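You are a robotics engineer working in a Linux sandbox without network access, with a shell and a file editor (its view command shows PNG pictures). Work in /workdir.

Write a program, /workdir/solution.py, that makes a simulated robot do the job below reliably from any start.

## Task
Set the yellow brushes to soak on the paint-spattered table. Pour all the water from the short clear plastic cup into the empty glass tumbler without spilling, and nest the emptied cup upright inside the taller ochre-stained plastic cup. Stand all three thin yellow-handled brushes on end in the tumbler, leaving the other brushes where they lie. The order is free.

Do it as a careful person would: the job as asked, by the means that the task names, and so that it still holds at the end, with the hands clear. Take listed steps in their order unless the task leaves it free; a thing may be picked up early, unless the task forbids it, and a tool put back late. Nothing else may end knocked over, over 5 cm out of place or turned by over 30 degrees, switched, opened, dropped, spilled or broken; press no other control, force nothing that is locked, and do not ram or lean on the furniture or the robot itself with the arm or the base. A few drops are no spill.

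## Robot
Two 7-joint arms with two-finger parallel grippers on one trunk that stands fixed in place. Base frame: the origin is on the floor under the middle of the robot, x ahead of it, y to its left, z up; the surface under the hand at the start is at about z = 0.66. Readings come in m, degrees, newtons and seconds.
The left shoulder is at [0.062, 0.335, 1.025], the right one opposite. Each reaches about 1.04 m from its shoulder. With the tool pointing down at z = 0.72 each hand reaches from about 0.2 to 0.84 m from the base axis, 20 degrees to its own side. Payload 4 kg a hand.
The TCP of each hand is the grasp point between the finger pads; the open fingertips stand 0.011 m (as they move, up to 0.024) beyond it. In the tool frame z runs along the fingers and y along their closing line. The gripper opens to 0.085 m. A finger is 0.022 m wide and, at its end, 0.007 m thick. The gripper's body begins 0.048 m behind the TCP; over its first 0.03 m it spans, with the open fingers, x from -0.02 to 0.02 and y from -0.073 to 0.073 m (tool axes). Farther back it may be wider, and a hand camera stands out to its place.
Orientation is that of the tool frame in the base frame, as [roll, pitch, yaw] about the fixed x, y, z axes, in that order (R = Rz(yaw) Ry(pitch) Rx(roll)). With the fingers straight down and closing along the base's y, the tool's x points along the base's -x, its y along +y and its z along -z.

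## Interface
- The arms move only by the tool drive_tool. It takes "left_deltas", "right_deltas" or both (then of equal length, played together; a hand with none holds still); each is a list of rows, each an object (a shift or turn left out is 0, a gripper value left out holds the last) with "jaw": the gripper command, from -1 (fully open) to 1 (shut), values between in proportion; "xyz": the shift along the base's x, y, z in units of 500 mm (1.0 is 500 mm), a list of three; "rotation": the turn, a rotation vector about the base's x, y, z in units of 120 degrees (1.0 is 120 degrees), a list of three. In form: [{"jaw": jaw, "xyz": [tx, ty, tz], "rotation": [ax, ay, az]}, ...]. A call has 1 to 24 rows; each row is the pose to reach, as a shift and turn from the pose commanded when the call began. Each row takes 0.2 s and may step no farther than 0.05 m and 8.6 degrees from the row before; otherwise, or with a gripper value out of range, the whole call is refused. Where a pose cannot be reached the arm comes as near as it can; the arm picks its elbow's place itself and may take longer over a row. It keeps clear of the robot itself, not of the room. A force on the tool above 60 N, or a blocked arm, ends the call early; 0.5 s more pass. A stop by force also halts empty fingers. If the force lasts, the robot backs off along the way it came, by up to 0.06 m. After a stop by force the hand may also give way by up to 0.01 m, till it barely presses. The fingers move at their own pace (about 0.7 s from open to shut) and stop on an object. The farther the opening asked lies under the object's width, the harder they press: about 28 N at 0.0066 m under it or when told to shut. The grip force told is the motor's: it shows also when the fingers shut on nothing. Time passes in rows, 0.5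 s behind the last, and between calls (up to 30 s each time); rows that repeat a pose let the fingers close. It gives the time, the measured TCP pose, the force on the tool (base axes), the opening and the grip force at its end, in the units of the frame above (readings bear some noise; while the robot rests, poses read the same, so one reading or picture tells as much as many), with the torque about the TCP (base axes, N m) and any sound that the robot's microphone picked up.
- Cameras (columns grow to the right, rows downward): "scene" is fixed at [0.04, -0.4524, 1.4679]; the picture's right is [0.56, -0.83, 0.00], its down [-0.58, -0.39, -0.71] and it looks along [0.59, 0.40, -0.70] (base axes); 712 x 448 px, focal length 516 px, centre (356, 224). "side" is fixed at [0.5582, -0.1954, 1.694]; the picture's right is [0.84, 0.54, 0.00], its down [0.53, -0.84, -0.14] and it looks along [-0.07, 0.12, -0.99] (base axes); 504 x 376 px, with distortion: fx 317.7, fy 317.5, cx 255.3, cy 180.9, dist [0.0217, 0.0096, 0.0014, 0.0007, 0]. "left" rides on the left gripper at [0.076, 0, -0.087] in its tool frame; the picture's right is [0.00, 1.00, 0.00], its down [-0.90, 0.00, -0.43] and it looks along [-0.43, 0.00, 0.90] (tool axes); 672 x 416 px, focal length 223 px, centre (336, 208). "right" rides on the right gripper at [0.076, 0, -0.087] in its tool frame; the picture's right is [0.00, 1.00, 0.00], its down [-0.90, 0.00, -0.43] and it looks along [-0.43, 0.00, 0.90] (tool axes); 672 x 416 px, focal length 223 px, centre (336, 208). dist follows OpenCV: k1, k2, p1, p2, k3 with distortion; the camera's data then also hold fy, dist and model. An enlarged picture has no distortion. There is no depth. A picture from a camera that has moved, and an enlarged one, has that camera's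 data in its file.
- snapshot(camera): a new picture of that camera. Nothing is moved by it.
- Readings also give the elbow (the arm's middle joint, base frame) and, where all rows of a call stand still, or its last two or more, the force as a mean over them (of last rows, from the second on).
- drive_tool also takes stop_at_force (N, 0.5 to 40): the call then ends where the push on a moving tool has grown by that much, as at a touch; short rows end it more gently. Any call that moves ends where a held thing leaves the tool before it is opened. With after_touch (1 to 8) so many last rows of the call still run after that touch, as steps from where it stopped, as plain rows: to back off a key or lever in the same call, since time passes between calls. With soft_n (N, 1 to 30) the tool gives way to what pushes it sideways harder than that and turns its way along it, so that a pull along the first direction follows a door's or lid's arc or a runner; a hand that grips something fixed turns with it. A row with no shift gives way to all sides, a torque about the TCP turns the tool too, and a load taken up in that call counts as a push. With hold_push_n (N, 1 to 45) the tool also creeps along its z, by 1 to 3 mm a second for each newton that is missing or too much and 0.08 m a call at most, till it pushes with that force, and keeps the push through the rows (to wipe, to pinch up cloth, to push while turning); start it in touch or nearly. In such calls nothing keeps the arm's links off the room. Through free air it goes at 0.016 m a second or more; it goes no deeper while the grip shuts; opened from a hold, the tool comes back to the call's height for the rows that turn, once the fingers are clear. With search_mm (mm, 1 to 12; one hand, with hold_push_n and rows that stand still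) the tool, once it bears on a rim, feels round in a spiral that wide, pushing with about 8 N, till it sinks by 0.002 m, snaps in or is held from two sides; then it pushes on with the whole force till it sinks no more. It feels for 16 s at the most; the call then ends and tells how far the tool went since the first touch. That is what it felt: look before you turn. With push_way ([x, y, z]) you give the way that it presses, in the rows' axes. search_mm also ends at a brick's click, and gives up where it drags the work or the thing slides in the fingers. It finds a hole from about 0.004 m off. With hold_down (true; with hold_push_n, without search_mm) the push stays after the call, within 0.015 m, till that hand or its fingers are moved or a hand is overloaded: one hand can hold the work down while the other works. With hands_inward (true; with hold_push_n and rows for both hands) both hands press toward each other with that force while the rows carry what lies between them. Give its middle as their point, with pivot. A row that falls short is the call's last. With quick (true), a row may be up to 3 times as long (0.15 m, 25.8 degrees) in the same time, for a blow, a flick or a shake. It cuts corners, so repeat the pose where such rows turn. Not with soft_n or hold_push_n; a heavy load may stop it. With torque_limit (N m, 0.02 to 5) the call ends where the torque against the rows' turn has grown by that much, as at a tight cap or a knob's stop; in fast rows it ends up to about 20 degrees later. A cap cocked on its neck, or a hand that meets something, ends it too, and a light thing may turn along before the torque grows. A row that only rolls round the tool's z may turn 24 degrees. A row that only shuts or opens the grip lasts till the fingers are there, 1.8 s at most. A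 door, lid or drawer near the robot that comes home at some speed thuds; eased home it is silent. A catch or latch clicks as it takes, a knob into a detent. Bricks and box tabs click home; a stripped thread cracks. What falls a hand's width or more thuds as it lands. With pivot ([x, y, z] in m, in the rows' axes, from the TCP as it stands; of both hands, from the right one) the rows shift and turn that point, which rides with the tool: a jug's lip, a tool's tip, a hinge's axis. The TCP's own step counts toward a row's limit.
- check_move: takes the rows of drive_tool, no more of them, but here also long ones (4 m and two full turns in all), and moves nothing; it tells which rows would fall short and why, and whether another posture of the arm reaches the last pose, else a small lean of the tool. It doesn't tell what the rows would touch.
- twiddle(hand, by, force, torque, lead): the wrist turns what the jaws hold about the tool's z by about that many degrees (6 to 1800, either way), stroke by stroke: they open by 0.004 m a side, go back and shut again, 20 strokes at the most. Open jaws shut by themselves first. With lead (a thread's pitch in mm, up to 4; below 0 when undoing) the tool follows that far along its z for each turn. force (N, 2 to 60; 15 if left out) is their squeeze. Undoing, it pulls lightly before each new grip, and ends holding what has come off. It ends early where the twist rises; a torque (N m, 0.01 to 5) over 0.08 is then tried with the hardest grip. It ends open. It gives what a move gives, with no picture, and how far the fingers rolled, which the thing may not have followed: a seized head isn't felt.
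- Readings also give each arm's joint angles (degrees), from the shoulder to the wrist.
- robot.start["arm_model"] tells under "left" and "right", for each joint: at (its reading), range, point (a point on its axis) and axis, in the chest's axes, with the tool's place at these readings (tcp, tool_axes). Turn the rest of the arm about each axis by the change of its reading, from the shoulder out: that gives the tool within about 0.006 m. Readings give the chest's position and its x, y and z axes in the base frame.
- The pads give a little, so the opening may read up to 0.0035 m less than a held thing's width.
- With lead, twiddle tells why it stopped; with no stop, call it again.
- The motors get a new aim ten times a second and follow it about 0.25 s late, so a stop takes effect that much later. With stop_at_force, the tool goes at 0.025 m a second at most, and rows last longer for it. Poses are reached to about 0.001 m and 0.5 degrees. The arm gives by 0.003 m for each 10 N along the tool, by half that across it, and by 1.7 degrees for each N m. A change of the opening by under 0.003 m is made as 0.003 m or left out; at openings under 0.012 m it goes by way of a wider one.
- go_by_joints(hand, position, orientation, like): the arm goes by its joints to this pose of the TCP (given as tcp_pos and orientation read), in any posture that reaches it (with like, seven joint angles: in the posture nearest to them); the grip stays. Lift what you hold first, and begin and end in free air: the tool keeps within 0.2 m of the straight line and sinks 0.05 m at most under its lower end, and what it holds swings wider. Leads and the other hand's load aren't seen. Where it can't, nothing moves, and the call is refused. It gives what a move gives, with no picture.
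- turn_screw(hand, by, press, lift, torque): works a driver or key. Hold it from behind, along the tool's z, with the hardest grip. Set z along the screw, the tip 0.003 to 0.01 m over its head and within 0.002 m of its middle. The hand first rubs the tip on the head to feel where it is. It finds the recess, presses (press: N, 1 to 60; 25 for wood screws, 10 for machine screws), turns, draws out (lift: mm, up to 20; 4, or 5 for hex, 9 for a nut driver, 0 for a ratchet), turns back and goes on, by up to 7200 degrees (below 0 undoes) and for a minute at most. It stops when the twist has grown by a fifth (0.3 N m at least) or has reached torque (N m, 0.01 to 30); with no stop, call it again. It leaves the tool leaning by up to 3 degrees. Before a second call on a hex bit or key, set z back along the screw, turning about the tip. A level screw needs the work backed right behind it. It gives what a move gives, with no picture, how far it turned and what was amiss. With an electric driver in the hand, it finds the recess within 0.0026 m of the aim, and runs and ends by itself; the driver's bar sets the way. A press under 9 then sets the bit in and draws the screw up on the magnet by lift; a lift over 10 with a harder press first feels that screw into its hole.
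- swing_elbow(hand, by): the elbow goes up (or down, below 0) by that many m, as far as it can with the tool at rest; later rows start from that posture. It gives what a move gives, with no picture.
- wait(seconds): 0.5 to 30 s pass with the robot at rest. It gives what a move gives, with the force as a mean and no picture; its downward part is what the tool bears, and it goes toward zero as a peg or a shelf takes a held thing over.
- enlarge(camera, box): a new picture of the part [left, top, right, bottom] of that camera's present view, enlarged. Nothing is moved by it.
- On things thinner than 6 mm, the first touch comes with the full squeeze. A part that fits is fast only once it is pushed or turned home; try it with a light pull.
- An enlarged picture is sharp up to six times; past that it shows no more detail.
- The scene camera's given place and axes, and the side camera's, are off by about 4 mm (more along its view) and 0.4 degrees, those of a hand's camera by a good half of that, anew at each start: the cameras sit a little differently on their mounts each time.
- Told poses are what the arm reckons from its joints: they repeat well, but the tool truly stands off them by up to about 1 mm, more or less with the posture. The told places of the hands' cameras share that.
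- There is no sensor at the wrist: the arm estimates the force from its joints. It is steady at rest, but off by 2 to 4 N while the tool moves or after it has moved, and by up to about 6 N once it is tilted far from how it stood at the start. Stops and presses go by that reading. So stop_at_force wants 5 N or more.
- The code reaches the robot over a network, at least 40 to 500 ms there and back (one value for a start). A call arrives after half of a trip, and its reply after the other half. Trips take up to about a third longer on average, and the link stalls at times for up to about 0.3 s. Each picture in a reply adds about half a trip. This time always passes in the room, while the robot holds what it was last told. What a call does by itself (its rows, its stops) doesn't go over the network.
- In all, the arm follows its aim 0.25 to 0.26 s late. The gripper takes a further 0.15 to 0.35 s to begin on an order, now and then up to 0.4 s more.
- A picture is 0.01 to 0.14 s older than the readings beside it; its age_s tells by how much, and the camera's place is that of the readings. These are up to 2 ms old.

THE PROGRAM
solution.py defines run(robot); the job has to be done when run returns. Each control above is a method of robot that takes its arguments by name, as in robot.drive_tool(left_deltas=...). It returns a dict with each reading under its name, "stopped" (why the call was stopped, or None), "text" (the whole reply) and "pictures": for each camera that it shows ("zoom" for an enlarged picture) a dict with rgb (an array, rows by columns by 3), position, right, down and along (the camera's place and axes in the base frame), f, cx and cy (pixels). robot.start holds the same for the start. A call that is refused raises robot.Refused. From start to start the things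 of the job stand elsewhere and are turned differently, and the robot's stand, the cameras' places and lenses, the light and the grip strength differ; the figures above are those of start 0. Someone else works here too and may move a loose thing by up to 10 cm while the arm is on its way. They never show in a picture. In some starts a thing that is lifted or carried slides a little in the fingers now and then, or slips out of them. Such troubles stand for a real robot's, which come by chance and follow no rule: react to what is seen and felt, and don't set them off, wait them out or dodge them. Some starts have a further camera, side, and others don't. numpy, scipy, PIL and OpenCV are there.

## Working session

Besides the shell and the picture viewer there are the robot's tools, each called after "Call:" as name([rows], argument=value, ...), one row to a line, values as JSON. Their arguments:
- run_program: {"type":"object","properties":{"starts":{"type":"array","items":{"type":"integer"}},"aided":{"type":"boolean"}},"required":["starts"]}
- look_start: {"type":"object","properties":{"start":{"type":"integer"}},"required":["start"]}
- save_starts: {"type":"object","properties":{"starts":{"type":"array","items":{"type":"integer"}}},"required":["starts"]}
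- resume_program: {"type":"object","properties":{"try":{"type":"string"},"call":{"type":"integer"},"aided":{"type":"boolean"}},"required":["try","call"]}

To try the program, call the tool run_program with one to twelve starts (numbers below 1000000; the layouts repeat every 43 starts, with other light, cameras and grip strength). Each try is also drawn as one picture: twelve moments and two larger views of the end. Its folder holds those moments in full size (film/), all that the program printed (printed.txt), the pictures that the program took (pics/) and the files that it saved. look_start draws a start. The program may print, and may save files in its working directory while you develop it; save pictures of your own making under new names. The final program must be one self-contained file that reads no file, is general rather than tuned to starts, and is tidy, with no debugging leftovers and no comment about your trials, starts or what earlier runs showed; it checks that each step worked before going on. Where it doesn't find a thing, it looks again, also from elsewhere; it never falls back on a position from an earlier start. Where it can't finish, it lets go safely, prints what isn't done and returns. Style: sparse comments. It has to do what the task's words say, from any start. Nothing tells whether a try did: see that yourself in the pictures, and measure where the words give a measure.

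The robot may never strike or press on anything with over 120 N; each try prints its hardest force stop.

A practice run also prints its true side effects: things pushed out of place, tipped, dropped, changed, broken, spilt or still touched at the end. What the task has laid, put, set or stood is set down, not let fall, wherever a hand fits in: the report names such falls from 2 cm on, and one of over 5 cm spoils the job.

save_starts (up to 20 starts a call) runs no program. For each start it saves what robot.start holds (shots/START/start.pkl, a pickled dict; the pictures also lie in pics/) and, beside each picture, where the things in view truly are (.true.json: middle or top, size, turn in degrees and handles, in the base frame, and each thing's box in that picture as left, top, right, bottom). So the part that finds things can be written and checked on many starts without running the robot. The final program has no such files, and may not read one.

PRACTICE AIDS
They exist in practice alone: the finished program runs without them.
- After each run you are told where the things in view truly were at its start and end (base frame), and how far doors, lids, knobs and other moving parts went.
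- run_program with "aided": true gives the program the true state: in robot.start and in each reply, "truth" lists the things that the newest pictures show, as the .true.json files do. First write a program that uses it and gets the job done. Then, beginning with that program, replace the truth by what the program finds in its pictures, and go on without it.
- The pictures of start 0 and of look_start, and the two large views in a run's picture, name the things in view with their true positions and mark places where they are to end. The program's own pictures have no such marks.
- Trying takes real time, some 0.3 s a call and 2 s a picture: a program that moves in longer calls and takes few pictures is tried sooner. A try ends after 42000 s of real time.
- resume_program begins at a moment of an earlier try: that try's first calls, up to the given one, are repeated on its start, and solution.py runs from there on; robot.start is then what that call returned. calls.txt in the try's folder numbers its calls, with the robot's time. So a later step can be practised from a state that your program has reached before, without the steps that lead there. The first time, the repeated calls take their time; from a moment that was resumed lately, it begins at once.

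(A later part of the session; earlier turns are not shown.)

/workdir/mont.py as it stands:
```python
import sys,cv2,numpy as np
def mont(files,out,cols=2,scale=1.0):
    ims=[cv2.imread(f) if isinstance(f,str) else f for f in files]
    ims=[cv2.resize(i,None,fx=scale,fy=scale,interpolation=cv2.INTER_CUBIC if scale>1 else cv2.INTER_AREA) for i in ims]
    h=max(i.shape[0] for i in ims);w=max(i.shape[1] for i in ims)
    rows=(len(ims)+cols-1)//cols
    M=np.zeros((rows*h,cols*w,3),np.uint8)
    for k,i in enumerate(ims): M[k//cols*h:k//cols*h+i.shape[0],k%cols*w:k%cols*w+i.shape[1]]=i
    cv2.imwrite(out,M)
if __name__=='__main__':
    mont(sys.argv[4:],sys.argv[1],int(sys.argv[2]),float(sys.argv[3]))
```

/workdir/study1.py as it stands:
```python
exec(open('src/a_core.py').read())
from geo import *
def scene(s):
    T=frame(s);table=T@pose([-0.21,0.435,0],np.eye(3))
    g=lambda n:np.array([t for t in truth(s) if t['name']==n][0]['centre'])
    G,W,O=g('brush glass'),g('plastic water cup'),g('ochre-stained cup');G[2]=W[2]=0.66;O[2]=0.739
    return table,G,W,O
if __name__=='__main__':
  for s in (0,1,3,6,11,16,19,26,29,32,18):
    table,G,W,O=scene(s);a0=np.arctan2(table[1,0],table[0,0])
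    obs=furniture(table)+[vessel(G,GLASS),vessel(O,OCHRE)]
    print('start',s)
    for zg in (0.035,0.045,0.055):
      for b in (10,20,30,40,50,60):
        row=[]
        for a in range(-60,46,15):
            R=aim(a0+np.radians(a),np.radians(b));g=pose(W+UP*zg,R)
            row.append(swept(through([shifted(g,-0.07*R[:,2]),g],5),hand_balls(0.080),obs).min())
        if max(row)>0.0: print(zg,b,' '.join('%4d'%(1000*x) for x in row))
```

```bash
cd /workdir && cat src/a_core.py src/d_view.py
```

```text
"""Pour the cup into the tumbler, nest the cup, and stand the yellow brushes in the water."""
import itertools

import cv2
import numpy as np
from scipy import ndimage, optimize
from scipy.spatial.transform import Rotation

UP = np.array([0.0, 0.0, 1.0])
TABLE_Z = 0.66
# Vessels: foot radius, rim radius, height.
CUP = (0.025, 0.037, 0.078)
GLASS = (0.031, 0.035, 0.100)
OCHRE = (0.029, 0.042, 0.113)
OCHRE_RIM_Z = 0.852
OPEN = 0.085
PINCH_RADIUS, PINCH_DEPTH = 0.0305, 0.031


class Failed(Exception):
    pass


# ---------------------------------------------------------------- poses

def unit(v):
    return v / (np.linalg.norm(v, axis=-1, keepdims=True) + 1e-12)


def heading(angle):
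    return np.array([np.cos(angle), np.sin(angle), 0.0])


def turn(axis, angle):
    """Rotation matrices about a unit axis, for one angle or an array of them."""
    k = np.cross(np.eye(3), axis)
    angle = np.asarray(angle, float)[..., None, None]
    return np.eye(3) + np.sin(angle) * k + (1 - np.cos(angle)) * (k @ k)


def pose(point, axes):
    point, axes = np.asarray(point, float), np.asarray(axes, float)
    out = np.zeros(np.broadcast_shapes(point.shape[:-1], axes.shape[:-2]) + (4, 4))
    out[..., :3, :3], out[..., :3, 3], out[..., 3, 3] = axes, point, 1
    return out


def aim(azimuth, pitch):
    """Tool axes that point along the azimuth, pitched down, with the camera uppermost."""
    return turn(UP, azimuth) @ turn([0, 1, 0], pitch) @ np.array([[0, 0, 1], [0, -1, 0], [1, 0, 0]])


def shifted(frame, by):
    out = frame.copy()
    out[..., :3, 3] += by
    return out


def carry(frame, points):
    """Points (n, 3) given in one or many frames, in those frames' parent."""
    return points @ np.swapaxes(frame[..., :3, :3], -1, -2) + frame[..., None, :3, 3]


def rotvec(matrix):
    return Rotation.from_matrix(matrix.reshape(-1, 3, 3)).as_rotvec().reshape(matrix.shape[:-1])


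def gap(a, b):
    """Shift and rotation vector that lead from pose a to pose b."""
    return b[..., :3, 3] - a[..., :3, 3], rotvec(b[..., :3, :3] @ np.swapaxes(a[..., :3, :3], -1, -2))


def line(a, b, steps):
    """Poses on the straight way from a (left out) to b."""
    shift, spin = gap(a, b)
    t = np.arange(1, steps + 1)[:, None] / steps
    return pose(a[:3, 3] + t * shift, Rotation.from_rotvec(t * spin).as_matrix() @ a[:3, :3])


# ---------------------------------------------------------------- shapes

def tip_depth(opening):
    """How far the fingertips stand beyond the TCP."""
    return 0.93 * np.sqrt(0.0572 ** 2 - (opening / 2 - 0.005) ** 2) - 0.029


def hand_balls(opening):
    """Balls (x, y, z, radius) that cover the hand and wrist, in the tool frame."""
    h, tip = opening / 2, tip_depth(opening)
    low, high = np.array([0, h + 0.018, tip - 0.052, 0.019]), np.array([0, 0.052 + 0.05 * h, -0.07 - 0.4 * h, 0.02])
    side = [(s * x, h + y, tip - z, r) for s in (-1, 1) for x, y, z, r in
            ((0.0075, 0.0035, 0.0035, 0.005), (0.007, 0.005, 0.015, 0.006), (0.005, 0.007, 0.029, 0.008))]
    side += [low, (low + high) / 2, high, (0, 0.018, -0.078, 0.028), (-0.042, 0.008, -0.1, 0.021),
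             (-0.042, 0.008, -0.116, 0.021), (0.06, 0.025, -0.162, 0.034)]
    middle = [(0.079, 0, -0.103, 0.026), (0, 0, -0.108, 0.044), (0, 0, -0.14, 0.052), (0, 0, -0.18, 0.058),
              (0, 0, -0.22, 0.06), (0, 0, -0.26, 0.064), (0, 0, -0.31, 0.082)]
    return np.vstack([side, np.array(side) * [1, -1, 1, 1], middle])


def vessel_balls(size):
    """Small balls over a vessel's wall; its frame lies at the middle of its foot."""
    foot, rim, height = size
    return np.array([(*((foot + t * (rim - foot) - 0.002) * heading(a)[:2]), 0.002 + t * (height - 0.004), 0.002)
                     for t in (0, 0.33, 0.67, 1) for a in np.arange(12) * np.pi / 6])


def rod_balls(a, b, radius, count):
    return np.c_[np.linspace(a, b, count), np.full(count, radius)]


def moved(frame, balls):
    return np.c_[carry(frame, balls[:, :3]), balls[:, 3]]


def box(frame, *bounds):
    bounds = np.reshape(bounds, (3, 2))
    middle, half = bounds.mean(1), np.diff(bounds)[:, 0] / 2

    def distance(p):
        d = np.abs((p - frame[:3, 3]) @ frame[:3, :3] - middle) - half
        return np.linalg.norm(np.maximum(d, 0), axis=-1) + np.minimum(d.max(-1), 0)
    return distance


def rod(a, b, radius):
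    def distance(p):
        t = np.clip((p - a) @ (b - a) / ((b - a) @ (b - a)), 0, 1)
        return np.linalg.norm(p - a - t[..., None] * (b - a), axis=-1) - radius
    return distance


def vessel(foot_point, size):
    foot, rim, height = size

    def distance(p):
        p = p - foot_point
        out = np.hypot(p[..., 0], p[..., 1]) - foot - (rim - foot) * np.clip(p[..., 2] / height, 0, 1)
        above = p[..., 2] - height
        return np.hypot(np.maximum(out, 0), np.maximum(above, 0)) + np.minimum(np.maximum(out, above), 0)
    return distance


def furniture(table):
    """Keep-out zones round the table. Its frame lies at the free corner: x runs along the
    front edge toward the easel, and y points away from the wall."""
    def at(*p):
        return carry(table, np.array([p]))[0]
    return [
        box(table, 0, 0.6, -0.48, 0, 0, TABLE_Z - 0.008),
        box(table, -0.005, 0.51, -0.48, -0.342, 0, 0.695),  # trays
        box(table, 0, 0.51, -0.48, -0.352, 0, 0.746),  # paint pots
        box(table, 0.286, 0.446, -0.44, -0.315, 0.739, 0.845),  # basket
        box(table, 0.256, 0.49, -0.455, -0.292, 0.842, 0.848),  # card
        rod(at(0.217, -0.34, 0.849), at(0.44, -0.39, 0.849), 0.005),  # brush on the card
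        box(table, 0.365, 0.49, -0.145, 0.02, 0, 0.708),  # rag
        vessel(at(0.479, -0.145, TABLE_Z), (0.058, 0.058, 0.075)),  # mug
        box(table, -2, 2, -1, -0.479, 0, 3),  # wall
        box(table, -0.32, 0.19, -1, -0.44, 0.965, 3),  # panels
        box(table, 0.19, 1, -1, -0.433, 0.96, 3),
        box(table, 0.25, 1, -1, -0.433, 0.875, 3),
        rod(at(-0.045, -0.235, 0.5), at(-0.094, -0.404, 1.19), 0.025),  # maulstick
        box(table, 0.53, 1, -1, 2, 0, 0.77),  # easel
        box(table, 0.55, 1, -0.125, 2, 0, 1.0),
        box(table, 0.59, 1, -0.125, 2, 0, 1.8),
        box(table, -2, -0.46, -1, 0.7, 0, 0.9),  # workbench
        box(table, -2, -0.55, -1, 0.1, 0, 1.6),
    ]


def clearance(centres, radii, obstacles):
    """Least distance between balls and obstacles, over the last axis of the balls."""
    return np.min([(distance(centres) - radii).min(-1) for distance in obstacles], axis=0)


def swept(poses, balls, obstacles):
    return clearance(carry(poses, balls[:, :3]), balls[:, 3], obstacles)


class Arm:
    """Kinematics for batches of postures."""

    def __init__(self, start, hand):
        model = start["arm_model"][hand]
        chest, origin = np.array(start["chest axes"]).T, np.array(start["chest position"])
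        self.zero = np.radians(model["at"])
        self.limits = np.radians(model["range"]).T
        self.points = np.array(model["point"]) @ chest.T + origin
        self.axes = unit(np.array(model["axis"]) @ chest.T)
        tool_axes = Rotation.from_matrix(chest @ np.array(model["tool_axes"]).T).as_matrix()
        self.tool = pose(chest @ model["tcp"] + origin, tool_axes)

    def forward(self, q):
        """Tool pose, joint points and joint axes."""
        frame, points, axes = pose(np.zeros(q.shape[:-1] + (3,)), np.eye(3)), [], []
        for i, (point, axis) in enumerate(zip(self.points, self.axes)):
            points.append(frame[..., :3, :3] @ point + frame[..., :3, 3])
            axes.append(frame[..., :3, :3] @ axis)
            spin = turn(axis, q[..., i] - self.zero[i])
            frame = frame @ pose(point - spin @ point, spin)
        return frame @ self.tool, np.stack(points, -2), np.stack(axes, -2)

    def solve(self, q, goal, rounds):
        """Least-squares steps toward the goal, as the arm itself takes them."""
        for _ in range(rounds):
            tool, points, axes = self.forward(q)
            jacobian = np.concatenate([np.cross(axes, tool[..., None, :3, 3] - points), axes], -1)
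            error = np.concatenate(gap(tool, goal), -1)[..., None]
            square = np.swapaxes(jacobian, -1, -2) @ jacobian + 1e-4 * np.eye(6)
            step = (jacobian @ np.linalg.solve(square, error))[..., 0]
            q = q + step / np.maximum(1, np.abs(step).max(-1, keepdims=True) / 0.5)
        return q

    def follow(self, q, paths):
        """Postures (n, steps, 7) along the paths, and whether each path is reached throughout."""
        postures = []
        for k in range(paths.shape[1]):
            q = self.solve(q, paths[:, k], 3)
            postures.append(q)
        postures = np.stack(postures, 1)
        shift, spin = gap(self.forward(postures)[0], paths)
        return postures, (np.abs(shift).max((1, 2)) < 0.001) & (np.abs(spin).max((1, 2)) < 0.01)

    def slack(self, q):
        return np.minimum(q - self.limits[0], self.limits[1] - q).min(-1)

    def links(self, q):
        """Ball centres along the upper arm and the forearm."""
        points = self.forward(q)[1]
        shoulder, elbow, wrist = (points[..., i, None, :] for i in (1, 3, 5))
        return np.concatenate([shoulder + np.linspace(0.4, 1, 5)[:, None] * (elbow - shoulder),
                               elbow + np.linspace(0.2, 0.8, 4)[:, None] * (wrist - elbow)], -2)


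# ---------------------------------------------------------------- pictures

class View:
    """A picture and its camera. White is the mean colour of the table top, as that camera sees it."""

    def __init__(self, picture, mount=np.eye(4), white=None):
        self.rgb, self.white = np.asarray(picture["rgb"], np.float32), white
        self.grey = np.log(self.rgb.mean(2) + 12)
        axes = np.array([picture[name] for name in ("right", "down", "along")]).T
        self.frame = pose(picture["position"], axes) @ mount
        self.focal, self.centre = picture["f"], np.array([picture["cx"], picture["cy"]])

    def local(self, points):
        return (points - self.frame[:3, 3]) @ self.frame[:3, :3]

    def pixels(self, points):
        local = self.local(points)
        return self.centre + self.focal * local[..., :2] / np.maximum(local[..., 2:], 1e-3)

    def sees(self, points):
        pixels = self.pixels(points)
        return ((pixels > 0) & (pixels < self.grey.shape[::-1])).all(-1)

    def shows(self, points):
        """Whether all the points are in the picture, and not behind the camera's own hand."""
        x, y, z = self.local(points).T
        return (self.sees(points) & (y < 0.05 * z + 0.5 * np.maximum(0, np.abs(x) - 0.2 * z))).all()

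    def sample(self, image, points):
        return lookup(image, self.pixels(points))

    def tracer(self, point, width=0.002):
        """Gives a function that rates curves near the point, from 1 on a thin bright line to -1 on a dark one."""
        sigma = max(0.8, 0.45 * width * self.scale(point))
        smooth = blur(self.grey, sigma)
        xx, xy, yy = (cv2.Sobel(smooth, -1, *order) * sigma ** 2 / 4 for order in ((2, 0), (1, 1), (0, 2)))
        ridges = np.dstack([xx - yy, 2 * xy, xx + yy]) / (np.sqrt(2 * xx ** 2 + 4 * xy ** 2 + 2 * yy ** 2) + 0.03)[..., None]
        ridges[[0, -1]] = ridges[:, [0, -1]] = 0

        def rate(curves):
            pixels = self.pixels(curves).astype(np.float32)
            x, y = np.moveaxis(unit(np.roll(pixels, 1, -2) - np.roll(pixels, -1, -2)), -1, 0)
            a, b, c = np.moveaxis(lookup(ridges, pixels), -1, 0)
            return (0.7 * (a * (x * x - y * y) + b * 2 * x * y) - 0.3 * c).mean(-1)
        return rate

    def scale(self, point):
        """Pixels to a metre at that point."""
        return self.focal / max(self.local(point)[2], 0.02)


def lookup(image, pixels):
    """The image's values at these pixels. Past its border the border's values go on."""
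    rows = (pixels - 0.5).astype(np.float32).reshape(-1, pixels.shape[-2], 2)
    values = [cv2.remap(image, part, None, cv2.INTER_LINEAR, borderMode=cv2.BORDER_REPLICATE)
              for part in np.array_split(rows, len(rows) // 30000 + 1)]
    return np.concatenate(values).reshape(pixels.shape[:-1] + image.shape[2:])


def blur(image, sigma):
    return cv2.GaussianBlur(image, (0, 0), max(sigma, 0.1))


def grid(frame, xs, ys, z):
    """Points (len(xs), len(ys), 3) of a level patch in that frame."""
    return carry(frame, np.stack(np.broadcast_arrays(xs[:, None], ys, z), -1))


def peak(values):
    return np.unravel_index(np.argmax(values), values.shape)


def level(point, angle):
    return pose([point[0], point[1], 0], turn(UP, angle))


def find_table(views):
    """Rough frame at the table's free corner. The top is spattered, and two views agree at its height."""
    cell = 0.004
    points = grid(np.eye(4), np.arange(0, 1.05, cell), np.arange(-0.7, 0.7, cell), TABLE_Z)
    seen = [ndimage.binary_erosion(view.sees(points), iterations=3) for view in views]
    flats = [view.sample(blur(view.grey, 0.6), points) for view in views]
    a, b = [(blur(flat, 0.8) - blur(flat, 3)) * mask for flat, mask in zip(flats, seen)]
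    b = max((np.roll(b, by, (0, 1)) for by in itertools.product(range(-2, 3), repeat=2)), key=lambda c: (a * c).sum())
    agree = blur(a * b, 2.5) / np.sqrt((blur(a * a, 2.5) + 3e-4) * (blur(b * b, 2.5) + 3e-4))
    top = (agree - 0.35) * seen[0] * seen[1]
    for flat, mask in zip(flats, seen):
        busy = np.minimum(*(blur(np.abs(np.gradient(flat, axis=axis)), 1.2) for axis in (0, 1)))
        top += (np.minimum(busy / 0.08, 1) - 0.5) * mask * np.where(seen[0] & seen[1], 0.5, 1.5)
    near = np.arange(-90, 91) * cell
    best = (-np.inf, None)
    for angle in np.radians(range(-45, 180, 2)):
        x, y = np.moveaxis(grid(level((0, 0), -angle), near, near, 0), -1, 0)[:2]
        inside, round_it = [(x > -m) & (x < 0.24) & (y < m) & (y > -0.3) for m in (0, 0.05)]
        fit = cv2.filter2D(top, -1, (2.0 * inside - round_it) / inside.sum(), borderType=cv2.BORDER_CONSTANT)
        fit[-unit(points[..., :2]) @ heading(angle + np.pi / 2)[:2] < 0.77] = -1
        best = max(best, (fit.max(), level(points[peak(fit)], angle)), key=lambda b: b[0])
    return best[1] if best[0] > 0.5 else None


def trim_table(views, table):
    """Moves the frame onto the two straight edges at which the spatter ends."""
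    across, along = np.arange(-0.045, 0.0455, 0.001), np.arange(0.015, 0.3, 0.001)
    step = np.r_[np.ones(12), np.zeros(3), -np.ones(12)] / 12
    fits = []
    for angle in np.radians(np.arange(-6, 6.1, 0.2)):
        frame = table @ level((0, 0), angle)
        ends = []
        for edge in (grid(frame, along, across, TABLE_Z), np.swapaxes(grid(frame, -across, -along, TABLE_Z), 0, 1)):
            score = 0
            for view in views:
                slopes = np.abs(np.gradient(blur(view.sample(view.grey, edge), 0.7)))
                busy, straight = (np.minimum(slopes, 0.05) * view.sees(edge).all(1)[:, None]).mean(1)
                score = score + np.correlate(busy, step) + (straight - busy)[13:-13]
            ends.append(score)
        front, side = (across[13 + np.argmax(end)] for end in ends)
        fits.append((sum(end.max() for end in ends), frame @ level((-side, front), 0)))
    return max(fits, key=lambda fit: fit[0])[1]


def nudge(values):
    """Poses from rows of a shift and a rotation vector."""
    return pose(values[:, :3], Rotation.from_rotvec(values[:, 3:]).as_matrix())


def ground(frames, rays):
    """Where rays, given in their cameras' frames, meet the table top."""
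    rays = np.einsum("nij,nj->ni", frames[:, :3, :3], rays)
    return frames[:, :3, 3] + rays * (TABLE_Z - frames[:, 2, 3:]) / rays[:, 2:]


def calibrate(views, cameras, table):
    """Corrections for the mounts of two cameras that make all their views agree on the spatter."""
    half, play = 20, 15
    points = grid(table, np.arange(-0.015, 0.38, 0.001), np.arange(-0.35, 0.015, 0.001), TABLE_Z)
    flats = [view.sample(blur(view.grey, 0.5), points) for view in views]
    flats = [blur(flat, 1.2) - blur(flat, 6) for flat in flats]
    seen = [ndimage.minimum_filter(view.sees(points), 2 * half) for view in views]
    wide = half + play
    spots = list(itertools.product(*(range(wide, size - wide, 2 * half) for size in points.shape[:2])))
    which, rays = [], []
    for (a, b), (i, j) in itertools.product(itertools.combinations(range(len(views)), 2), spots):
        if seen[a][i, j] and seen[b][i, j]:
            fit = cv2.matchTemplate(flats[b][i - wide:i + wide + 1, j - wide:j + wide + 1],
                                    flats[a][i - half:i + half + 1, j - half:j + half + 1], cv2.TM_CCOEFF_NORMED)
            if fit.max() > 0.6:
                which.append((a, b))
                twins = points[i, j], points[tuple(np.add(peak(fit), (i - play, j - play)))]
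                rays.append([views[k].local(p) for p, k in zip(twins, (a, b))])
    if len(which) < 20:
        return None
    which, rays = np.array(which), np.array(rays)
    spread = np.tile(np.repeat([0.0025, 0.0045], 3), 2)

    def misfit(values):
        mounts = nudge((values * spread).reshape(2, 6))
        frames = np.array([view.frame @ mounts[camera] for view, camera in zip(views, cameras)])
        apart = (ground(frames[which[:, 0]], rays[:, 0]) - ground(frames[which[:, 1]], rays[:, 1]))[:, :2] / 0.0015
        return np.r_[0.4 * (apart / (1 + (apart ** 2).sum(1, keepdims=True)) ** 0.25).ravel(), values]
    return nudge((optimize.least_squares(misfit, np.zeros(12)).x * spread).reshape(2, 6))
```

```bash
cd /workdir && cat src/e_find.py src/f_brush.py src/c_plan.py
```

```text
# ---------------------------------------------------------------- vessels

def circle(radius, count=64):
    angles = np.arange(count) * 2 * np.pi / count
    return radius * np.c_[np.cos(angles), np.sin(angles), np.zeros(count)]


def rim_rater(view, near, size):
    """Gives a function that rates places for the foot of a plastic cup, by its white rim."""
    rate = view.tracer(near + size[2] * UP)
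    return lambda feet: rate(feet[:, None] + circle(size[1] - 0.001) + (size[2] - 0.0005) * UP)


def tumbler_rater(view, near, size):
    """The same for the tumbler: a dark rim, and a body that is hazier than the spatter round it."""
    foot, rim, height = size
    rate = view.tracer(near + height * UP)
    kernel = np.ones((round(0.002 * view.scale(near + height / 2 * UP)) | 1,) * 2, np.uint8)
    darkest = blur(cv2.erode(blur(view.grey, 0.7), kernel), 0.7)
    side, arc = np.linspace(0.05, 0.95, 16), np.linspace(-1.4, 1.4, 12)
    angles = np.r_[np.full(16, np.pi / 2), np.full(16, -np.pi / 2), arc, arc + np.pi]
    shares = np.r_[side, side, np.full(12, 0.02), np.ones(12)]

    def outline(frames, grown):
        radii = foot + shares * (rim - foot) + grown - 0.0015
        return view.sample(darkest, carry(frames, np.c_[radii * np.cos(angles), radii * np.sin(angles), shares * height]))

    def rate_feet(feet):
        x, y, _ = (view.frame[:3, 3] - feet).T
        frames = pose(feet, turn(UP, np.arctan2(y, x)))
        haze = [np.tanh((outline(frames, -by) - outline(frames, by)) / 0.3).mean(1) for by in (0.002, 0.004)]
        return np.mean(haze, 0) - rate(feet[:, None] + circle(rim - 0.0015, 48) + height * UP)
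    return rate_feet


def around(point, reach, step=0.002):
    steps = np.arange(-round(reach / step), round(reach / step) + 1) * step
    return point + grid(np.eye(4), steps, steps, 0).reshape(-1, 3)


def best_place(raters, places):
    """The place at or close to one of these with the best mean rating, and that rating."""
    def rate(feet):
        return np.mean([rater(feet) for rater in raters], axis=0)
    ratings = np.concatenate([rate(part) for part in np.array_split(places, len(places) // 4000 + 1)])
    places = np.concatenate([around(place, 0.0015, 0.0005) for place in places[np.argsort(ratings)[-30:]]])
    ratings = rate(places)
    return places[np.argmax(ratings)], ratings.max()


def search(score, spread):
    """The values with the best score, about as far from zero as spread, and that score."""
    random = np.random.default_rng(0)
    values = spread * random.normal(size=(20000, len(spread))) * random.uniform(0.1, 1.5, (20000, 1))
    for shrink in (0.25, 0.12, 0.06, 0.03, 0.015):
        best = values[np.argsort(score(values))[-40:]]
        values = np.vstack([best, np.repeat(best, 30, 0) + shrink * np.multiply(spread, random.normal(size=(1200, len(spread))))])
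    scores = score(values)
    return values[np.argmax(scores)], scores.max()


def fit_held_cup(view, tool, held):
    """The tool's pose in the frame of the pinched cup, and the rating of the cup's rim there.
    From the pinch as it was planned the cup can slide down and swivel."""
    grip = pose([PINCH_RADIUS, 0, CUP[2] - 0.008], np.eye(3))
    frame = tool @ np.linalg.inv(held) @ grip
    rim = carry(np.linalg.inv(grip), circle(CUP[1] - 0.001) + (CUP[2] - 0.0005) * UP)
    rate = view.tracer(frame[:3, 3], 0.0025)
    spread = np.array([0.0012, 0.0015, 0.009, 0.12, 0.025, 0.005])

    def score(values):
        odd = 0.003 * ((values / spread) ** 2).sum(1) + 100 * np.maximum(0, values[:, 2] - 0.002)
        return rate(carry(frame @ nudge(values), rim)) - odd
    values, rating = search(score, spread)
    return grip @ np.linalg.inv(frame @ nudge(values[None])[0]) @ tool, rating


# ---------------------------------------------------------------- brushes

HEAD = 0.045  # ferrule and bristles


def tint(view, points):
    return np.log(view.sample(view.rgb, points) / view.white + 0.06)


def yellowness(view, points):
    """From 0 to 1: how much the colour at these points is that of the handles."""
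    r, g, b = np.moveaxis(tint(view, points), -1, 0)
    return np.clip((g - b - 0.25) / 0.35, 0, 1) * np.clip((0.28 - np.abs(r - g - 0.05)) / 0.1, 0, 1) * view.sees(points)


def stripe(view, frames, along):
    """How much the x axes of these frames look like a handle, at the given distances along them."""
    across = np.array([-0.0045, -0.001, 0, 0.001, 0.0045])
    points = carry(frames, grid(np.eye(4), along, across, 0).reshape(-1, 3))
    yellow = yellowness(view, points).reshape(points.shape[:-2] + (len(along), 5))
    return yellow[..., 1:4].mean(-1) - 0.55 * yellow[..., [0, 4]].min(-1)


def trace_handle(view, frame, near, far):
    """Moves the frame's x axis onto the handle that lies close to it from near to far. Also rates it."""
    steps = np.array([(0, y, 0, 0, 0, a) for y in np.arange(-0.005, 0.0051, 0.0005) for a in np.radians(np.arange(-3, 3.1, 0.3))])
    middle = level(((near + far) / 2, 0), 0)
    frames = frame @ middle @ nudge(steps) @ np.linalg.inv(middle)
    ratings = stripe(view, frames, np.arange(near, far, 0.002)).mean(1)
    return frames[np.argmax(ratings)], ratings.max()


def handle_ends(view, frame, inside):
    """Where the handle that covers this distance along the frame's x axis begins and ends."""
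    steps = np.arange(0, 0.25, 0.001)
    gains = [np.cumsum(stripe(view, frame, inside + way * steps) - 0.42) for way in (-1, 1)]
    return inside - steps[np.argmax(gains[0])], inside + steps[np.argmax(gains[1])]


def headedness(view, end):
    """Rates an end of a handle, out of which the frame's x axis points, as the one with the head:
    it is the thicker one, and a plain grey ferrule and dark bristles follow it."""
    along = np.arange(-0.025, 0.04, 0.001)
    colour = tint(view, grid(end, along, np.array([-0.0007, 0, 0.0007]), 0)).mean(1)
    colour -= np.median(colour[:22, :2])
    ferrule, bristles = colour[27:51] - (-0.2, -0.15, -0.08), colour[55:64] + 0.8
    flaws = [(np.abs(ferrule).mean(1), 0.5), (2 * ferrule.std(1), 0.4), (0.5 * np.abs(bristles).mean(1), 0.35),
             (2 * np.abs(ferrule[3:] - ferrule[:-3]).mean(1), 0.6)]
    width = np.median(yellowness(view, grid(end, along[5:23], np.linspace(-0.003, 0.003, 25), 0)), 0).mean()
    return width - sum(np.minimum(flaw, most).mean() for flaw, most in flaws)


def find_brushes(view, table):
    """The yellow brushes that lie on the table, as (frame at the tip, length), the plainest first."""
    middle = table @ pose([0.23, -0.17, TABLE_Z + BRUSH_RADIUS], np.eye(3))
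    steps = np.arange(-0.33, 0.33, 0.001)
    yellow = yellowness(view, grid(middle, steps, steps, 0)).astype(np.float32)
    yellow[np.abs(steps) > 0.27], yellow[:, np.abs(steps) > 0.195] = 0, 0
    spots = []
    for degrees in range(180):
        turned = cv2.warpAffine(yellow, cv2.getRotationMatrix2D((330, 330), -degrees, 1), yellow.shape)
        ridge = cv2.blur(turned, (3, 1)) - 0.55 * np.minimum(np.roll(turned, 5, 1), np.roll(turned, -5, 1))
        fit = cv2.blur(ridge, (1, 100))
        for i, j in zip(*np.nonzero((fit > 0.4) & (fit == cv2.dilate(fit, np.ones((61, 9)))))):
            spots.append((fit[i, j], middle @ level((0, 0), np.radians(degrees)) @ level((steps[i], steps[j]), 0)))
    brushes = []
    for _, frame in sorted(spots, key=lambda spot: -spot[0]):
        if any(np.sum(rod(*brush_ends(*brush), 0.006)(grid(frame, np.linspace(-0.05, 0.05, 10), np.zeros(1), 0)) < 0) > 3 for brush in brushes):
            continue
        near, far = handle_ends(view, frame, 0)
        frame, rating = trace_handle(view, frame, min(near, -0.04), max(far, 0.04))
        near, far = handle_ends(view, frame, 0)
        if headedness(view, frame @ level((far, 0), 0)) > headedness(view, frame @ level((near, 0), np.pi)):
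            frame, near, far = frame @ level((0, 0), np.pi), -far, -near
        whole = view.shows(np.linspace(*brush_ends(frame @ level((near - 0.02, 0), 0), far - near + 0.025), 10))
        if rating > 0.5 and 0.09 < far - near < 0.26 and whole:
            brushes.append((frame @ level((near - HEAD, 0), 0), far - near + HEAD))
    return brushes


def brush_ends(frame, length):
    return frame[:3, 3], frame[:3, 3] + length * frame[:3, 0]


def count_standing(views, tumbler):
    """How many handles, in all the views, rise from the tumbler's floor and lean on its rim."""
    tips = around(tumbler + GLASS_FLOOR * UP, 0.028, 0.007)
    tips = tips[np.linalg.norm(tips - tumbler, axis=1) < 0.031]
    rests = tumbler + GLASS[2] * UP + np.vstack([circle(radius, 120) for radius in (0.021, 0.025, 0.029)])
    handles = tips[:, None, None] + unit(rests - tips[:, None])[:, :, None] * np.linspace(0.11, 0.16, 16)[:, None]
    handles = handles.reshape(-1, 16, 3)
    ratings = np.min([yellowness(view, handles).mean(1) for view in views], axis=0)
    handles = handles[np.argsort(-ratings)[:np.sum(ratings > 0.55)]]
    counts = []
    for view in views:
        lines = view.pixels(handles) / view.scale(tumbler + 0.14 * UP)
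        counts.append(0)
        while len(lines):
            x, y = unit(lines[0, -1] - lines[0, 0])
            lines = lines[np.abs((lines - lines[0, 0]) @ [y, -x]).mean(1) > 0.0045]
            counts[-1] += 1
    return max(counts)


# ---------------------------------------------------------------- the cup's motions

TAPER = np.arctan((CUP[1] - CUP[0] - 0.003) / CUP[2])
LAST_TILT = np.radians(112)


def pinch(lean):
    """Tool pose, in the cup's frame, with the wall on the x side deep between the fingers.
    The tool leans along the wall, over its camera."""
    out, along, _ = np.eye(3)
    axes = turn(along, TAPER) @ turn(out, lean) @ np.stack([along, out, -UP], 1) @ turn(UP, np.pi * (lean > 0))
    back = tip_depth(0.005) - (PINCH_DEPTH - 0.011 * abs(np.sin(lean))) / np.cos(lean)
    return pose(np.array([PINCH_RADIUS, -0.01 * np.tan(lean), CUP[2]]) - back * axes[:, 2], axes)


def fingertips(held):
    """How high over the cup's foot the fingers end."""
    return carry(held, np.array([[x, 0, tip_depth(0.005)] for x in (-0.011, 0.011)]))[:, 2].min()


def pouring(glass, way, yaw, tilts):
    """Cup poses that tip it along the way while its lip stays over the tumbler's mouth."""
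    axes = turn(heading(way + np.pi / 2), tilts) @ turn(UP, yaw)
    lip = CUP[1] * heading(way - yaw) + CUP[2] * UP
    rise = np.clip(0.031 / np.tan(np.minimum(tilts + TAPER, 1.5)), 0.02, CUP[2] + 0.012)
    return pose(glass - 0.01 * heading(way) + (GLASS[2] + rise)[:, None] * UP - axes @ lip, axes)


def nesting(rim, away, yaw, depth):
    """Cup poses that bring its foot into the mouth at rim aslant, and right it as it sinks."""
    depths = np.r_[-0.09, -0.05, np.linspace(-0.022, depth, 7)]
    tilts = np.interp(depths, [-0.022, 0.012, 0.055], np.radians([30, 24, 0]))
    axes = turn(heading(away + np.pi / 2), tilts) @ turn(UP, yaw)
    feet = rim - depths[:, None] * axes[:, :, 2]
    feet[:2] = feet[2] + np.array([[0.11], [0.05]]) * heading(away) + 0.008 * UP
    return pose(feet, axes)


# ---------------------------------------------------------------- the brushes' motions

BRUSH_RADIUS = 0.003
GLASS_FLOOR = 0.009


def brush_grasp(reach, slant, facing):
    """Tool pose, in the brush's frame, that far from its tip, with the camera toward the butt (1) or the tip (-1).
    That frame lies at the tip of the bristles, with x along the handle and z up while the brush lies on the table."""
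    axes = turn([0, 1, 0], slant) @ np.diag([facing, -facing, -1.0])
    lowest = tip_depth(0.005) * np.cos(slant) + 0.011 * abs(np.sin(slant))
    height = lowest - BRUSH_RADIUS + 0.0005
    return pose([reach + height * np.tan(slant), 0, height], axes)


def standing(glass, way, lean, spin):
    """Brush poses that lower its tip into the tumbler and leave it leaning along the way."""
    out = np.array([-0.003, -0.003, -0.008, -0.014, -0.019])
    heights = GLASS[2] + np.array([0.045, 0.02, -0.01, -0.05, GLASS_FLOOR + 0.005 - GLASS[2]])
    leans = np.minimum(lean, np.radians([14, 14, 14, 18, 30]))
    axes = turn(heading(way + np.pi / 2), leans) @ turn(UP, way + spin) @ turn([0, 1, 0], -np.pi / 2)
    return pose(glass + out[:, None] * heading(way) + heights[:, None] * UP, axes)


def leaning(glass, way, length):
    """The two ends of a brush at rest in the tumbler."""
    tip = glass + GLASS_FLOOR * UP - 0.025 * heading(way)
    return tip, tip + length * unit(glass + GLASS[2] * UP + 0.029 * heading(way) - tip)
```

```bash
cd /workdir && cat src/b_hand.py src/z_dev.py lg2.py sm.py; ls runs
```

```text
# ---------------------------------------------------------------- moving

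LINK_RADII = np.array([0.07, 0.07, 0.075, 0.08, 0.09, 0.075, 0.07, 0.07, 0.07])
SEED_RANGE = np.radians([[-50, 20, -60, 70, -110, -90, -170], [30, 55, 30, 120, 110, 90, 170]])
NO_BALLS = np.zeros((0, 4))


class Hand:
    """One arm: its readings, its plans and its moves."""

    def __init__(self, robot, name):
        self.robot, self.name = robot, name
        self.arm = Arm(robot.start, name)
        self.random = np.random.default_rng(1)
        self.load = NO_BALLS
        self.read(robot.start)
        self.plain = View(robot.start["pictures"][name])
        self.lens = np.linalg.inv(self.pose) @ self.plain.frame
        self.mount, self.white = np.eye(4), np.ones(3)

    def read(self, reply):
        self.reply = reply
        self.q = np.radians(reply[self.name + "_joint angles"])
        axes = Rotation.from_euler("xyz", reply[self.name + "_orientation"], degrees=True).as_matrix()
        self.pose = pose(reply[self.name + "_tcp_pos"], axes)
        self.opening = reply[self.name + "_grip_width"]
        return reply["stopped"]

    def look(self, points, zoom=4):
        """A view of these points, put together from enlarged pictures."""
        full = np.array(self.plain.grey.shape[::-1])
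        tile = full // zoom
        pixels = self.plain.pixels(carry(self.plain.frame @ np.linalg.inv(self.pose @ self.lens), points))
        low, high = np.clip([pixels.min(0), pixels.max(0)], 0, full)
        counts = np.clip(np.ceil((high - low) / tile), 1, zoom).astype(int)
        corner = np.clip((low + high - counts * tile) / 2, 0, full - counts * tile).astype(int)
        rows = [[self.robot.enlarge(camera=self.name, box=(np.tile(corner + tile * (i, j), 2) + [0, 0, *tile]).tolist())
                 ["pictures"]["zoom"] for i in range(counts[0])] for j in range(counts[1])]
        rgb = np.vstack([np.hstack([picture["rgb"] for picture in row]) for row in rows])
        return View({**rows[0][0], "rgb": rgb}, self.mount, self.white)

    def body(self):
        """This arm as obstacles for the other one."""
        _, shoulder, _, elbow, _, wrist, _ = self.arm.forward(self.q)[1]
        flange, tcp = carry(self.pose, np.array([[0.02, 0, -0.15], [0, 0, -0.04]]))
        return [rod(shoulder, elbow, 0.08), rod(elbow, wrist, 0.08), rod(wrist, flange, 0.08), rod(flange, tcp, 0.1)]

    def room(self, q, balls, obstacles):
        """Clearance of the hand and the links in these postures."""
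        return np.minimum(swept(self.arm.forward(q)[0], balls, obstacles),
                          clearance(self.arm.links(q), LINK_RADII, obstacles))

    def rate(self, q, paths, obstacles, least_slack=0.09):
        """The cost of following each path from its posture, infinite where it can't be done."""
        postures, reached = self.arm.follow(q, paths)
        slack = self.arm.slack(postures).min(1)
        free = clearance(self.arm.links(postures), LINK_RADII, obstacles).min(1)
        travel = np.abs(np.diff(postures, axis=1)).sum(1).max(1)
        cost = 4 * np.maximum(0, 0.4 - slack) + 25 * np.maximum(0, 0.05 - free) + 0.1 * travel
        return np.where(reached & (slack > least_slack) & (free > 0), cost, np.inf)

    def postures(self, options, obstacles):
        """The options with postures from which their paths can be followed, the cheapest first."""
        if not options:
            return []
        seeds = 4 + 500 // len(options)
        paths, costs = (np.array([option[k] for option in options]) for k in (0, 1))
        index = np.repeat(np.arange(len(options)), seeds)
        q = self.random.uniform(*SEED_RANGE, (len(index), 7))
        toward = paths[index, 0, :2, 3] - self.arm.points[0, :2]
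        q[:, 0] += np.arctan2(toward[:, 1], toward[:, 0])
        q[::seeds] = self.q
        q = (self.arm.solve(q, paths[index, 0], 25) + np.pi) % (2 * np.pi) - np.pi
        points = self.arm.forward(q)[1]
        usable = (self.arm.slack(q) > 0.09) & (points[:, 3, 2] > points[:, 1, 2] + 0.1) & (q[:, 1] > 0)
        index, q = index[usable], q[usable]
        if not len(index):
            return []
        cost = self.rate(q, paths[index], obstacles) + costs[index]
        cost += np.abs(q - self.q) @ [0.2, 0.2, 0.2, 0.1, 0.2, 0.2, 0.03]
        return [(options[index[k]], q[k]) for k in np.argsort(cost) if np.isfinite(cost[k])]

    def route(self, goal, obstacles):
        """Postures to pass on the way to the goal posture, or None. Breeds random ways till one is clear."""
        balls = np.vstack([hand_balls(self.opening), self.load])
        ends = self.room(np.array([self.q, goal]), balls, obstacles) - 0.002
        ways = np.linspace(self.q, goal, 4)[None]
        for spread in (0.3, 0.5, 0.3, 0.3, 0.2, 0.2, 0.1, 0.1, 0):
            q = np.moveaxis(np.linspace(ways[:, :-1], ways[:, 1:], 14), 0, 2).reshape(len(ways), -1, 7)
            tcp = self.arm.forward(q)[0][..., :3, 3]
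            away = np.linalg.norm(tcp[:, :, None] - tcp[:, None, [0, -1]], axis=-1)
            need = np.minimum(0.03, (ends + 0.15 * away).min(-1))
            lack = np.maximum(0, need - self.room(q, balls, obstacles)).sum(1)
            length = sum(np.linalg.norm(np.diff(x, axis=1), axis=-1).sum(1) for x in (tcp, 0.1 * q))
            order = np.argsort(length + 20 * lack + 10 * (lack > 0))
            if not lack[order[0]]:
                return ways[order[0], 1:] if len(ways) > 1 else [goal]
            ways = np.resize(ways[order[:5]], (80, 4, 7))
            ways[5:, 1:3] += spread * (self.random.normal(size=(75, 1, 7)) + self.random.normal(size=(75, 2, 7)) / 2)
            ways[:, 1:3] = np.clip(ways[:, 1:3], *self.arm.limits + [[0.05], [-0.05]])
        return None

    def travel(self, route):
        """Goes by the joints, in hops short enough to keep to the planned line. Tells whether it got there."""
        for goal in route:
            start = self.q
            hops = int(np.ceil((np.abs(goal - start) / [0.6, 0.6, 0.6, 0.6, 0.8, 0.8, 1.5]).max()))
            for k in range(1, hops + 1):
                q = start + (goal - start) * k / hops
                tool = self.arm.forward(q)[0]
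                try:
                    stop = self.read(self.robot.go_by_joints(
                        hand=self.name, position=tool[:3, 3].tolist(), like=np.degrees(q).tolist(),
                        orientation=Rotation.from_matrix(tool[:3, :3]).as_euler("xyz", degrees=True).tolist()))
                except self.robot.Refused:
                    return False
                if stop:
                    raise Failed(stop)
        return True

    def begin(self, options, obstacles):
        """Of options that begin with a tool path and a cost, gives the best, with the hand at its start."""
        tried = []
        for option, goal in self.postures(options, obstacles):
            if len(tried) < 8 and all(np.abs(goal - other).max() > 0.3 for other in tried):
                tried.append(goal)
                route = self.route(goal, obstacles)
                if route is not None and self.travel(route) and self.reaches(option[0]):
                    return option
        raise Failed("no way for the arm")

    def choose(self, options, obstacles):
        """The best of such options whose path goes on from where the hand is."""
        if options:
            paths, costs = (np.array([option[k] for option in options]) for k in (0, 1))
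            costs += self.rate(np.tile(self.q, (len(paths), 1)), paths, obstacles, 0.04)
            for k in np.argsort(costs):
                if np.isfinite(costs[k]) and self.reaches(paths[k]):
                    return options[k]
        raise Failed("no way for the arm from here")

    def gaze(self, eyes, costs, target, obstacles):
        """Takes the camera to one of these places, with the target clear of the fingers in its picture."""
        sight = self.lens @ pose(np.zeros(3), turn([1, 0, 0], 0.35))
        rolls = turn(UP, np.radians(range(0, 360, 30)))
        poses = np.concatenate([pose(eye, aim(np.arctan2(y, x), -np.arcsin(z)) @ rolls) @ np.linalg.inv(sight)
                                for eye, (x, y, z) in zip(eyes, unit(target - eyes))])
        free = swept(poses, hand_balls(self.opening), obstacles) > 0.02
        self.begin(list(zip(poses[free, None], np.repeat(costs, len(rolls))[free])), obstacles)

    def rows(self, poses, **jaw):
        return {self.name + "_deltas": [{"xyz": (shift / 0.5).tolist(), "rotation": (np.degrees(spin) / 120).tolist(), **jaw}
                                        for shift, spin in zip(*gap(self.pose, poses))]}

    def reaches(self, path):
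        try:
            return len(path) < 2 or "fall short" not in self.robot.check_move(**self.rows(path))["text"]
        except self.robot.Refused:
            return False

    def send(self, rows, **extra):
        return self.read(self.robot.drive_tool(**rows, **extra))

    def drive(self, path, step=0.03, spin=6.0, **extra):
        """Follows the poses with eased rows of at most step metres and spin degrees. Tells why it stopped, if it did."""
        path = np.concatenate([self.pose[None], np.reshape(path, (-1, 4, 4))])
        shifts, spins = gap(path[:-1], path[1:])
        lengths = np.maximum(np.linalg.norm(shifts, axis=1) / step, np.degrees(np.linalg.norm(spins, axis=1)) / spin)
        marks = np.r_[0, np.cumsum(lengths + 1e-9)]
        calls = int(np.ceil(marks[-1] / 21))
        for part in range(calls):
            count = int(np.ceil(marks[-1] / calls)) + 2
            pace = np.minimum(3, np.minimum(np.arange(1, count + 1), np.arange(count, 0, -1)))
            along = (part + np.cumsum(pace) / pace.sum()) * marks[-1] / calls
            k = np.clip(np.searchsorted(marks, along) - 1, 0, len(lengths) - 1)
            t = ((along - marks[k]) / np.diff(marks)[k])[:, None]
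            poses = pose(path[k, :3, 3] + t * shifts[k], Rotation.from_rotvec(t * spins[k]).as_matrix() @ path[k, :3, :3])
            stop = self.send(self.rows(poses), **extra)
            if stop:
                return stop
        return None

    def move(self, path, **settings):
        stop = self.drive(path, **settings)
        if stop:
            raise Failed(stop)

    def grip(self, opening):
        self.send(self.rows(np.array([self.pose] * 3), jaw=1 - 2 * opening / OPEN))

    def shut(self):
        self.send(self.rows(self.pose[None], jaw=1))


def trunk(start):
    base = np.eye(4)
    shoulders = [Arm(start, name).points[1] for name in ("left", "right")]
    return ([box(base, -0.12, 0.16, -0.48, 0.48, 0, 0.75), rod(np.array([-0.045, 0, 0.7]), np.array([-0.045, 0, 1.7]), 0.05)]
            + [rod(s * [1, 1, 0], s, 0.06) for s in shoulders])


import pickle,sys,traceback,time as _time
TXT=[];LOG=[];ST={'n':0,'truth':[],'job':None}
def say(*a): TXT.append(('%.0f '%max(ST['job'].hand.reply['t'],ST['job'].watcher.reply['t']) if ST['job'] else '')+' '.join(str(x) for x in a).replace('np.float64',''))
def _things(r):
    t=r.get('truth',[]); return t['things'] if isinstance(t,dict) else t
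def _stack():
    f=sys._getframe(2);o=[]
    while f:
        if f.f_code.co_name in vars(Job) :o.append(f.f_code.co_name)
        f=f.f_back
    return [x for x in o if x not in('raters','persist')]
class _Robot:
    def __init__(s,r):s.r=r;s.start=r.start;s.Refused=r.Refused
    def __getattr__(s,n):
        def call(**k):
            try:r=getattr(s.r,n)(**k)
            except s.Refused as e: say('REFUSED',n,str(e)[:150]);raise
            if r.get('pictures'):ST['truth']+=[t for t in _things(r) if t not in ST['truth']]
            if n=='check_move' and 'short' in r['text']:say('REFUSED check',_stack()[:1],r['text'][-170:])
            if n=='enlarge':ST['tiles'].append(r['pictures']['zoom'])
            if r.get('stopped') and 'stop_at_force' not in k:say('STOP',n,r['stopped'][:120])
            return r
        return call
_look=Hand.look
def look(self,points,zoom=4):
    ST['truth']=[];ST['tiles']=[];v=_look(self,points,zoom);j=ST['job']
    drift=max(np.abs(np.array(t['position'])-ST['tiles'][0]['position']).max() for t in ST['tiles'])
    if drift>0.0004:say('DRIFT',drift)
    LOG.append(dict(tag=_stack(),t=j.hand.reply['t'],hand=self.name,png=cv2.imencode('.png',v.rgb.astype(np.uint8))[1],frame=v.frame.copy(),focal=v.focal,centre=v.centre,white=v.white,truth=ST['truth'],pose=j.hand.pose,opening=j.hand.opening,table=j.table,places=dict(j.places),held=j.held,standing=list(j.standing),tiles=len(ST['tiles'])))
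    return v
Hand.look=look
def _near(p,names):
    T=[t for e in LOG[-2:] for t in e['truth'] if t['name'] in names]
    return min([round(1000*float(np.linalg.norm(np.array(t['centre'][:2])-p[:2])),1) for t in T]+[999])
def _wrap(name,show):
    f=globals()[name]
    def g(*a):
        r=f(*a);say(name,'<'.join(_stack()[:2]),show(r,*a));return r
    globals()[name]=g
_wrap('best_place',lambda r,ra,pl:'n%d q%.2f err %s'%(len(pl),r[1],_near(r[0],('plastic water cup','brush glass','ochre-stained cup'))))
_wrap('fit_held_cup',lambda r,v,tool,h:'q%.2f w%.4f sunk %.1f err %s'%(r[1],ST['job'].hand.opening,1000*(fingertips(r[0])-fingertips(h)),_near(carry(tool@np.linalg.inv(r[0]),0.039*UP[None])[0],('plastic water cup',))))
_wrap('find_brushes',lambda r,v,t:[(round(l,3),_near(F[:3,3]+l/2*F[:3,0],('fine brush',))) for F,l in r])
_wrap('count_standing',lambda r,v,t:r)
_cb=Job.confirm_brush
def cb(self,frame,reach,end):
    r=_cb(self,frame,reach,end);LOG[-1]['args']=(frame,reach,end);say('confirm %.3f %.3f'%(end,reach),r is not None and (1000*(np.linalg.inv(frame)@r@[reach,0,0,1])[1]).round(1));return r
cb.__name__='confirm_brush';Job.confirm_brush=cb
_init=Job.__init__
def init(self,robot):_init(self,robot);ST['job']=self
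Job.__init__=init
_begin=Hand.begin
def begin(self,opts,*a):
    t=_time.process_time();k=_begin(self,opts,*a);say('begin',self.name,_stack()[:1],len(opts),'cost %.2f (min %.2f)'%(k[1],min(o[1] for o in opts)),np.degrees(self.q).round().astype(int).tolist(),'%.1fs'%(_time.process_time()-t));return k
Hand.begin=begin
_drive=Hand.drive
def drive(self,path,*a,**k):
    r=_drive(self,path,*a,**k);a,b=gap(self.pose,np.reshape(path,(-1,4,4))[-1])
    if not r and (np.linalg.norm(a)>0.003 or np.linalg.norm(b)>0.026):say('SHORT',_stack()[:1],(1000*a).round(1),np.degrees(b).round(1),np.degrees(self.q).round())
    return r
Hand.drive=drive
_print=print
def print(*a):say(*a);_print(*a)
_run=run
def run(robot):
    try:_run(_Robot(robot))
    except Exception as e: say(traceback.format_exc());_print('EXC',repr(e))
    pickle.dump(LOG,open('log.pkl','wb'));open('say.txt','w').write('\n'.join(TXT)+'\n')
import pickle,cv2,numpy as np,os,glob,sys,time
for f in 'a_core d_view e_find f_brush b_hand c_plan g_job'.split():exec(open(f'/workdir/src/{f}.py').read())
from study1 import scene
from mont import mont
np.set_printoptions(precision=3,suppress=True,linewidth=200)
def log(run): return pickle.load(open(f'/workdir/runs/{run}/log.pkl','rb'))
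def view(e):
    F=e['frame'];return View(dict(rgb=cv2.imdecode(e['png'],1),position=F[:3,3],right=F[:3,0],down=F[:3,1],along=F[:3,2],f=e['focal'],cx=e['centre'][0],cy=e['centre'][1]),white=e['white'])
def bgr(e,w=None):
    im=cv2.imdecode(e['png'],1)[...,::-1].copy()
    if w:k=min(w/im.shape[1],w*0.75/im.shape[0]);im=cv2.resize(im,None,fx=k,fy=k,interpolation=cv2.INTER_AREA)
    return im
def truth(e,name): return [t for t in e['truth'] if t['name']==name]
if __name__=='__main__':
    L=log(sys.argv[1])
    if len(sys.argv)==2:print(' '.join('%d:%s%s@%.0f'%(i,e['tag'][0],'L'*(e['hand']=='left'),e['t']) for i,e in enumerate(L)))
    else:mont([bgr(L[int(i)],int(sys.argv[3])) for i in sys.argv[4:]],'v/m.png',int(sys.argv[2]),1)
import sys,re,glob,collections,numpy as np
for d in sorted(glob.glob('runs/%s_*'%sys.argv[1]),key=lambda d:int(d.split('start')[1])):
    T=open(d+'/say.txt').read().replace('np.float32','').split('\n');q=collections.defaultdict(list);ex=[];mv=[]
    for i,l in enumerate(T):
        m=re.search(r'best_place (\w+)<(\w+) n(\d+) q([-\d.]+) err ([\d.]+)',l)
        if m:
            k=m[1][:4]+'<'+m[2][:5]
            if m[1]=='has_moved':
                if int(m[3])>100:
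                    m0=re.search(r'q([-\d.]+)',T[i-1]);mv.append(float(m[4])-float(m0[1]));continue
            q[k].append((float(m[4]),float(m[5])))
        m=re.search(r'fit_held_cup .* q([-\d.]+) w([\d.]+) sunk ([-\d.]+) err ([\d.]+)',l)
        if m:q['held'].append((float(m[1]),float(m[4])));q['sunk'].append((float(m[2])*1000,float(m[3])))
        if re.search('Trying|Stopped|Not done|REFUSED|STOP|SHORT|DRIFT|Error|False',l):ex.append(l[:110])
    print(d[5:],' '.join('%s %.2f/%.0f'%(k,min(a for a,b in v),max([b for a,b in v if b<900]+[-1])) for k,v in q.items()),'mv %.2f'%max(mv+[0]),'cnt',re.findall(r'count_standing \S+ (\d+)',' '.join(T)))
    for l in ex:print('     ',l)
003_start0
004_start0
005_start0
006_start0
007_start0
008_start0
008_start1
008_start21
009_start1
009_start2
009_start21
009_start3
009_start4
009_start5
009_start6
009_start7
009_start8
009_start9
010_start1
010_start21
011_start10
011_start11
011_start12
011_start2
011_start28
011_start3
011_start4
011_start5
011_start6
011_start7
011_start8
011_start9
012_start3
013_start3
014_start3
015_start21
015_start8
016_start21
016_start3
017_start32
017_start5
018_start5
019_start5
020_start0
020_start12
020_start28
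020_start32
```

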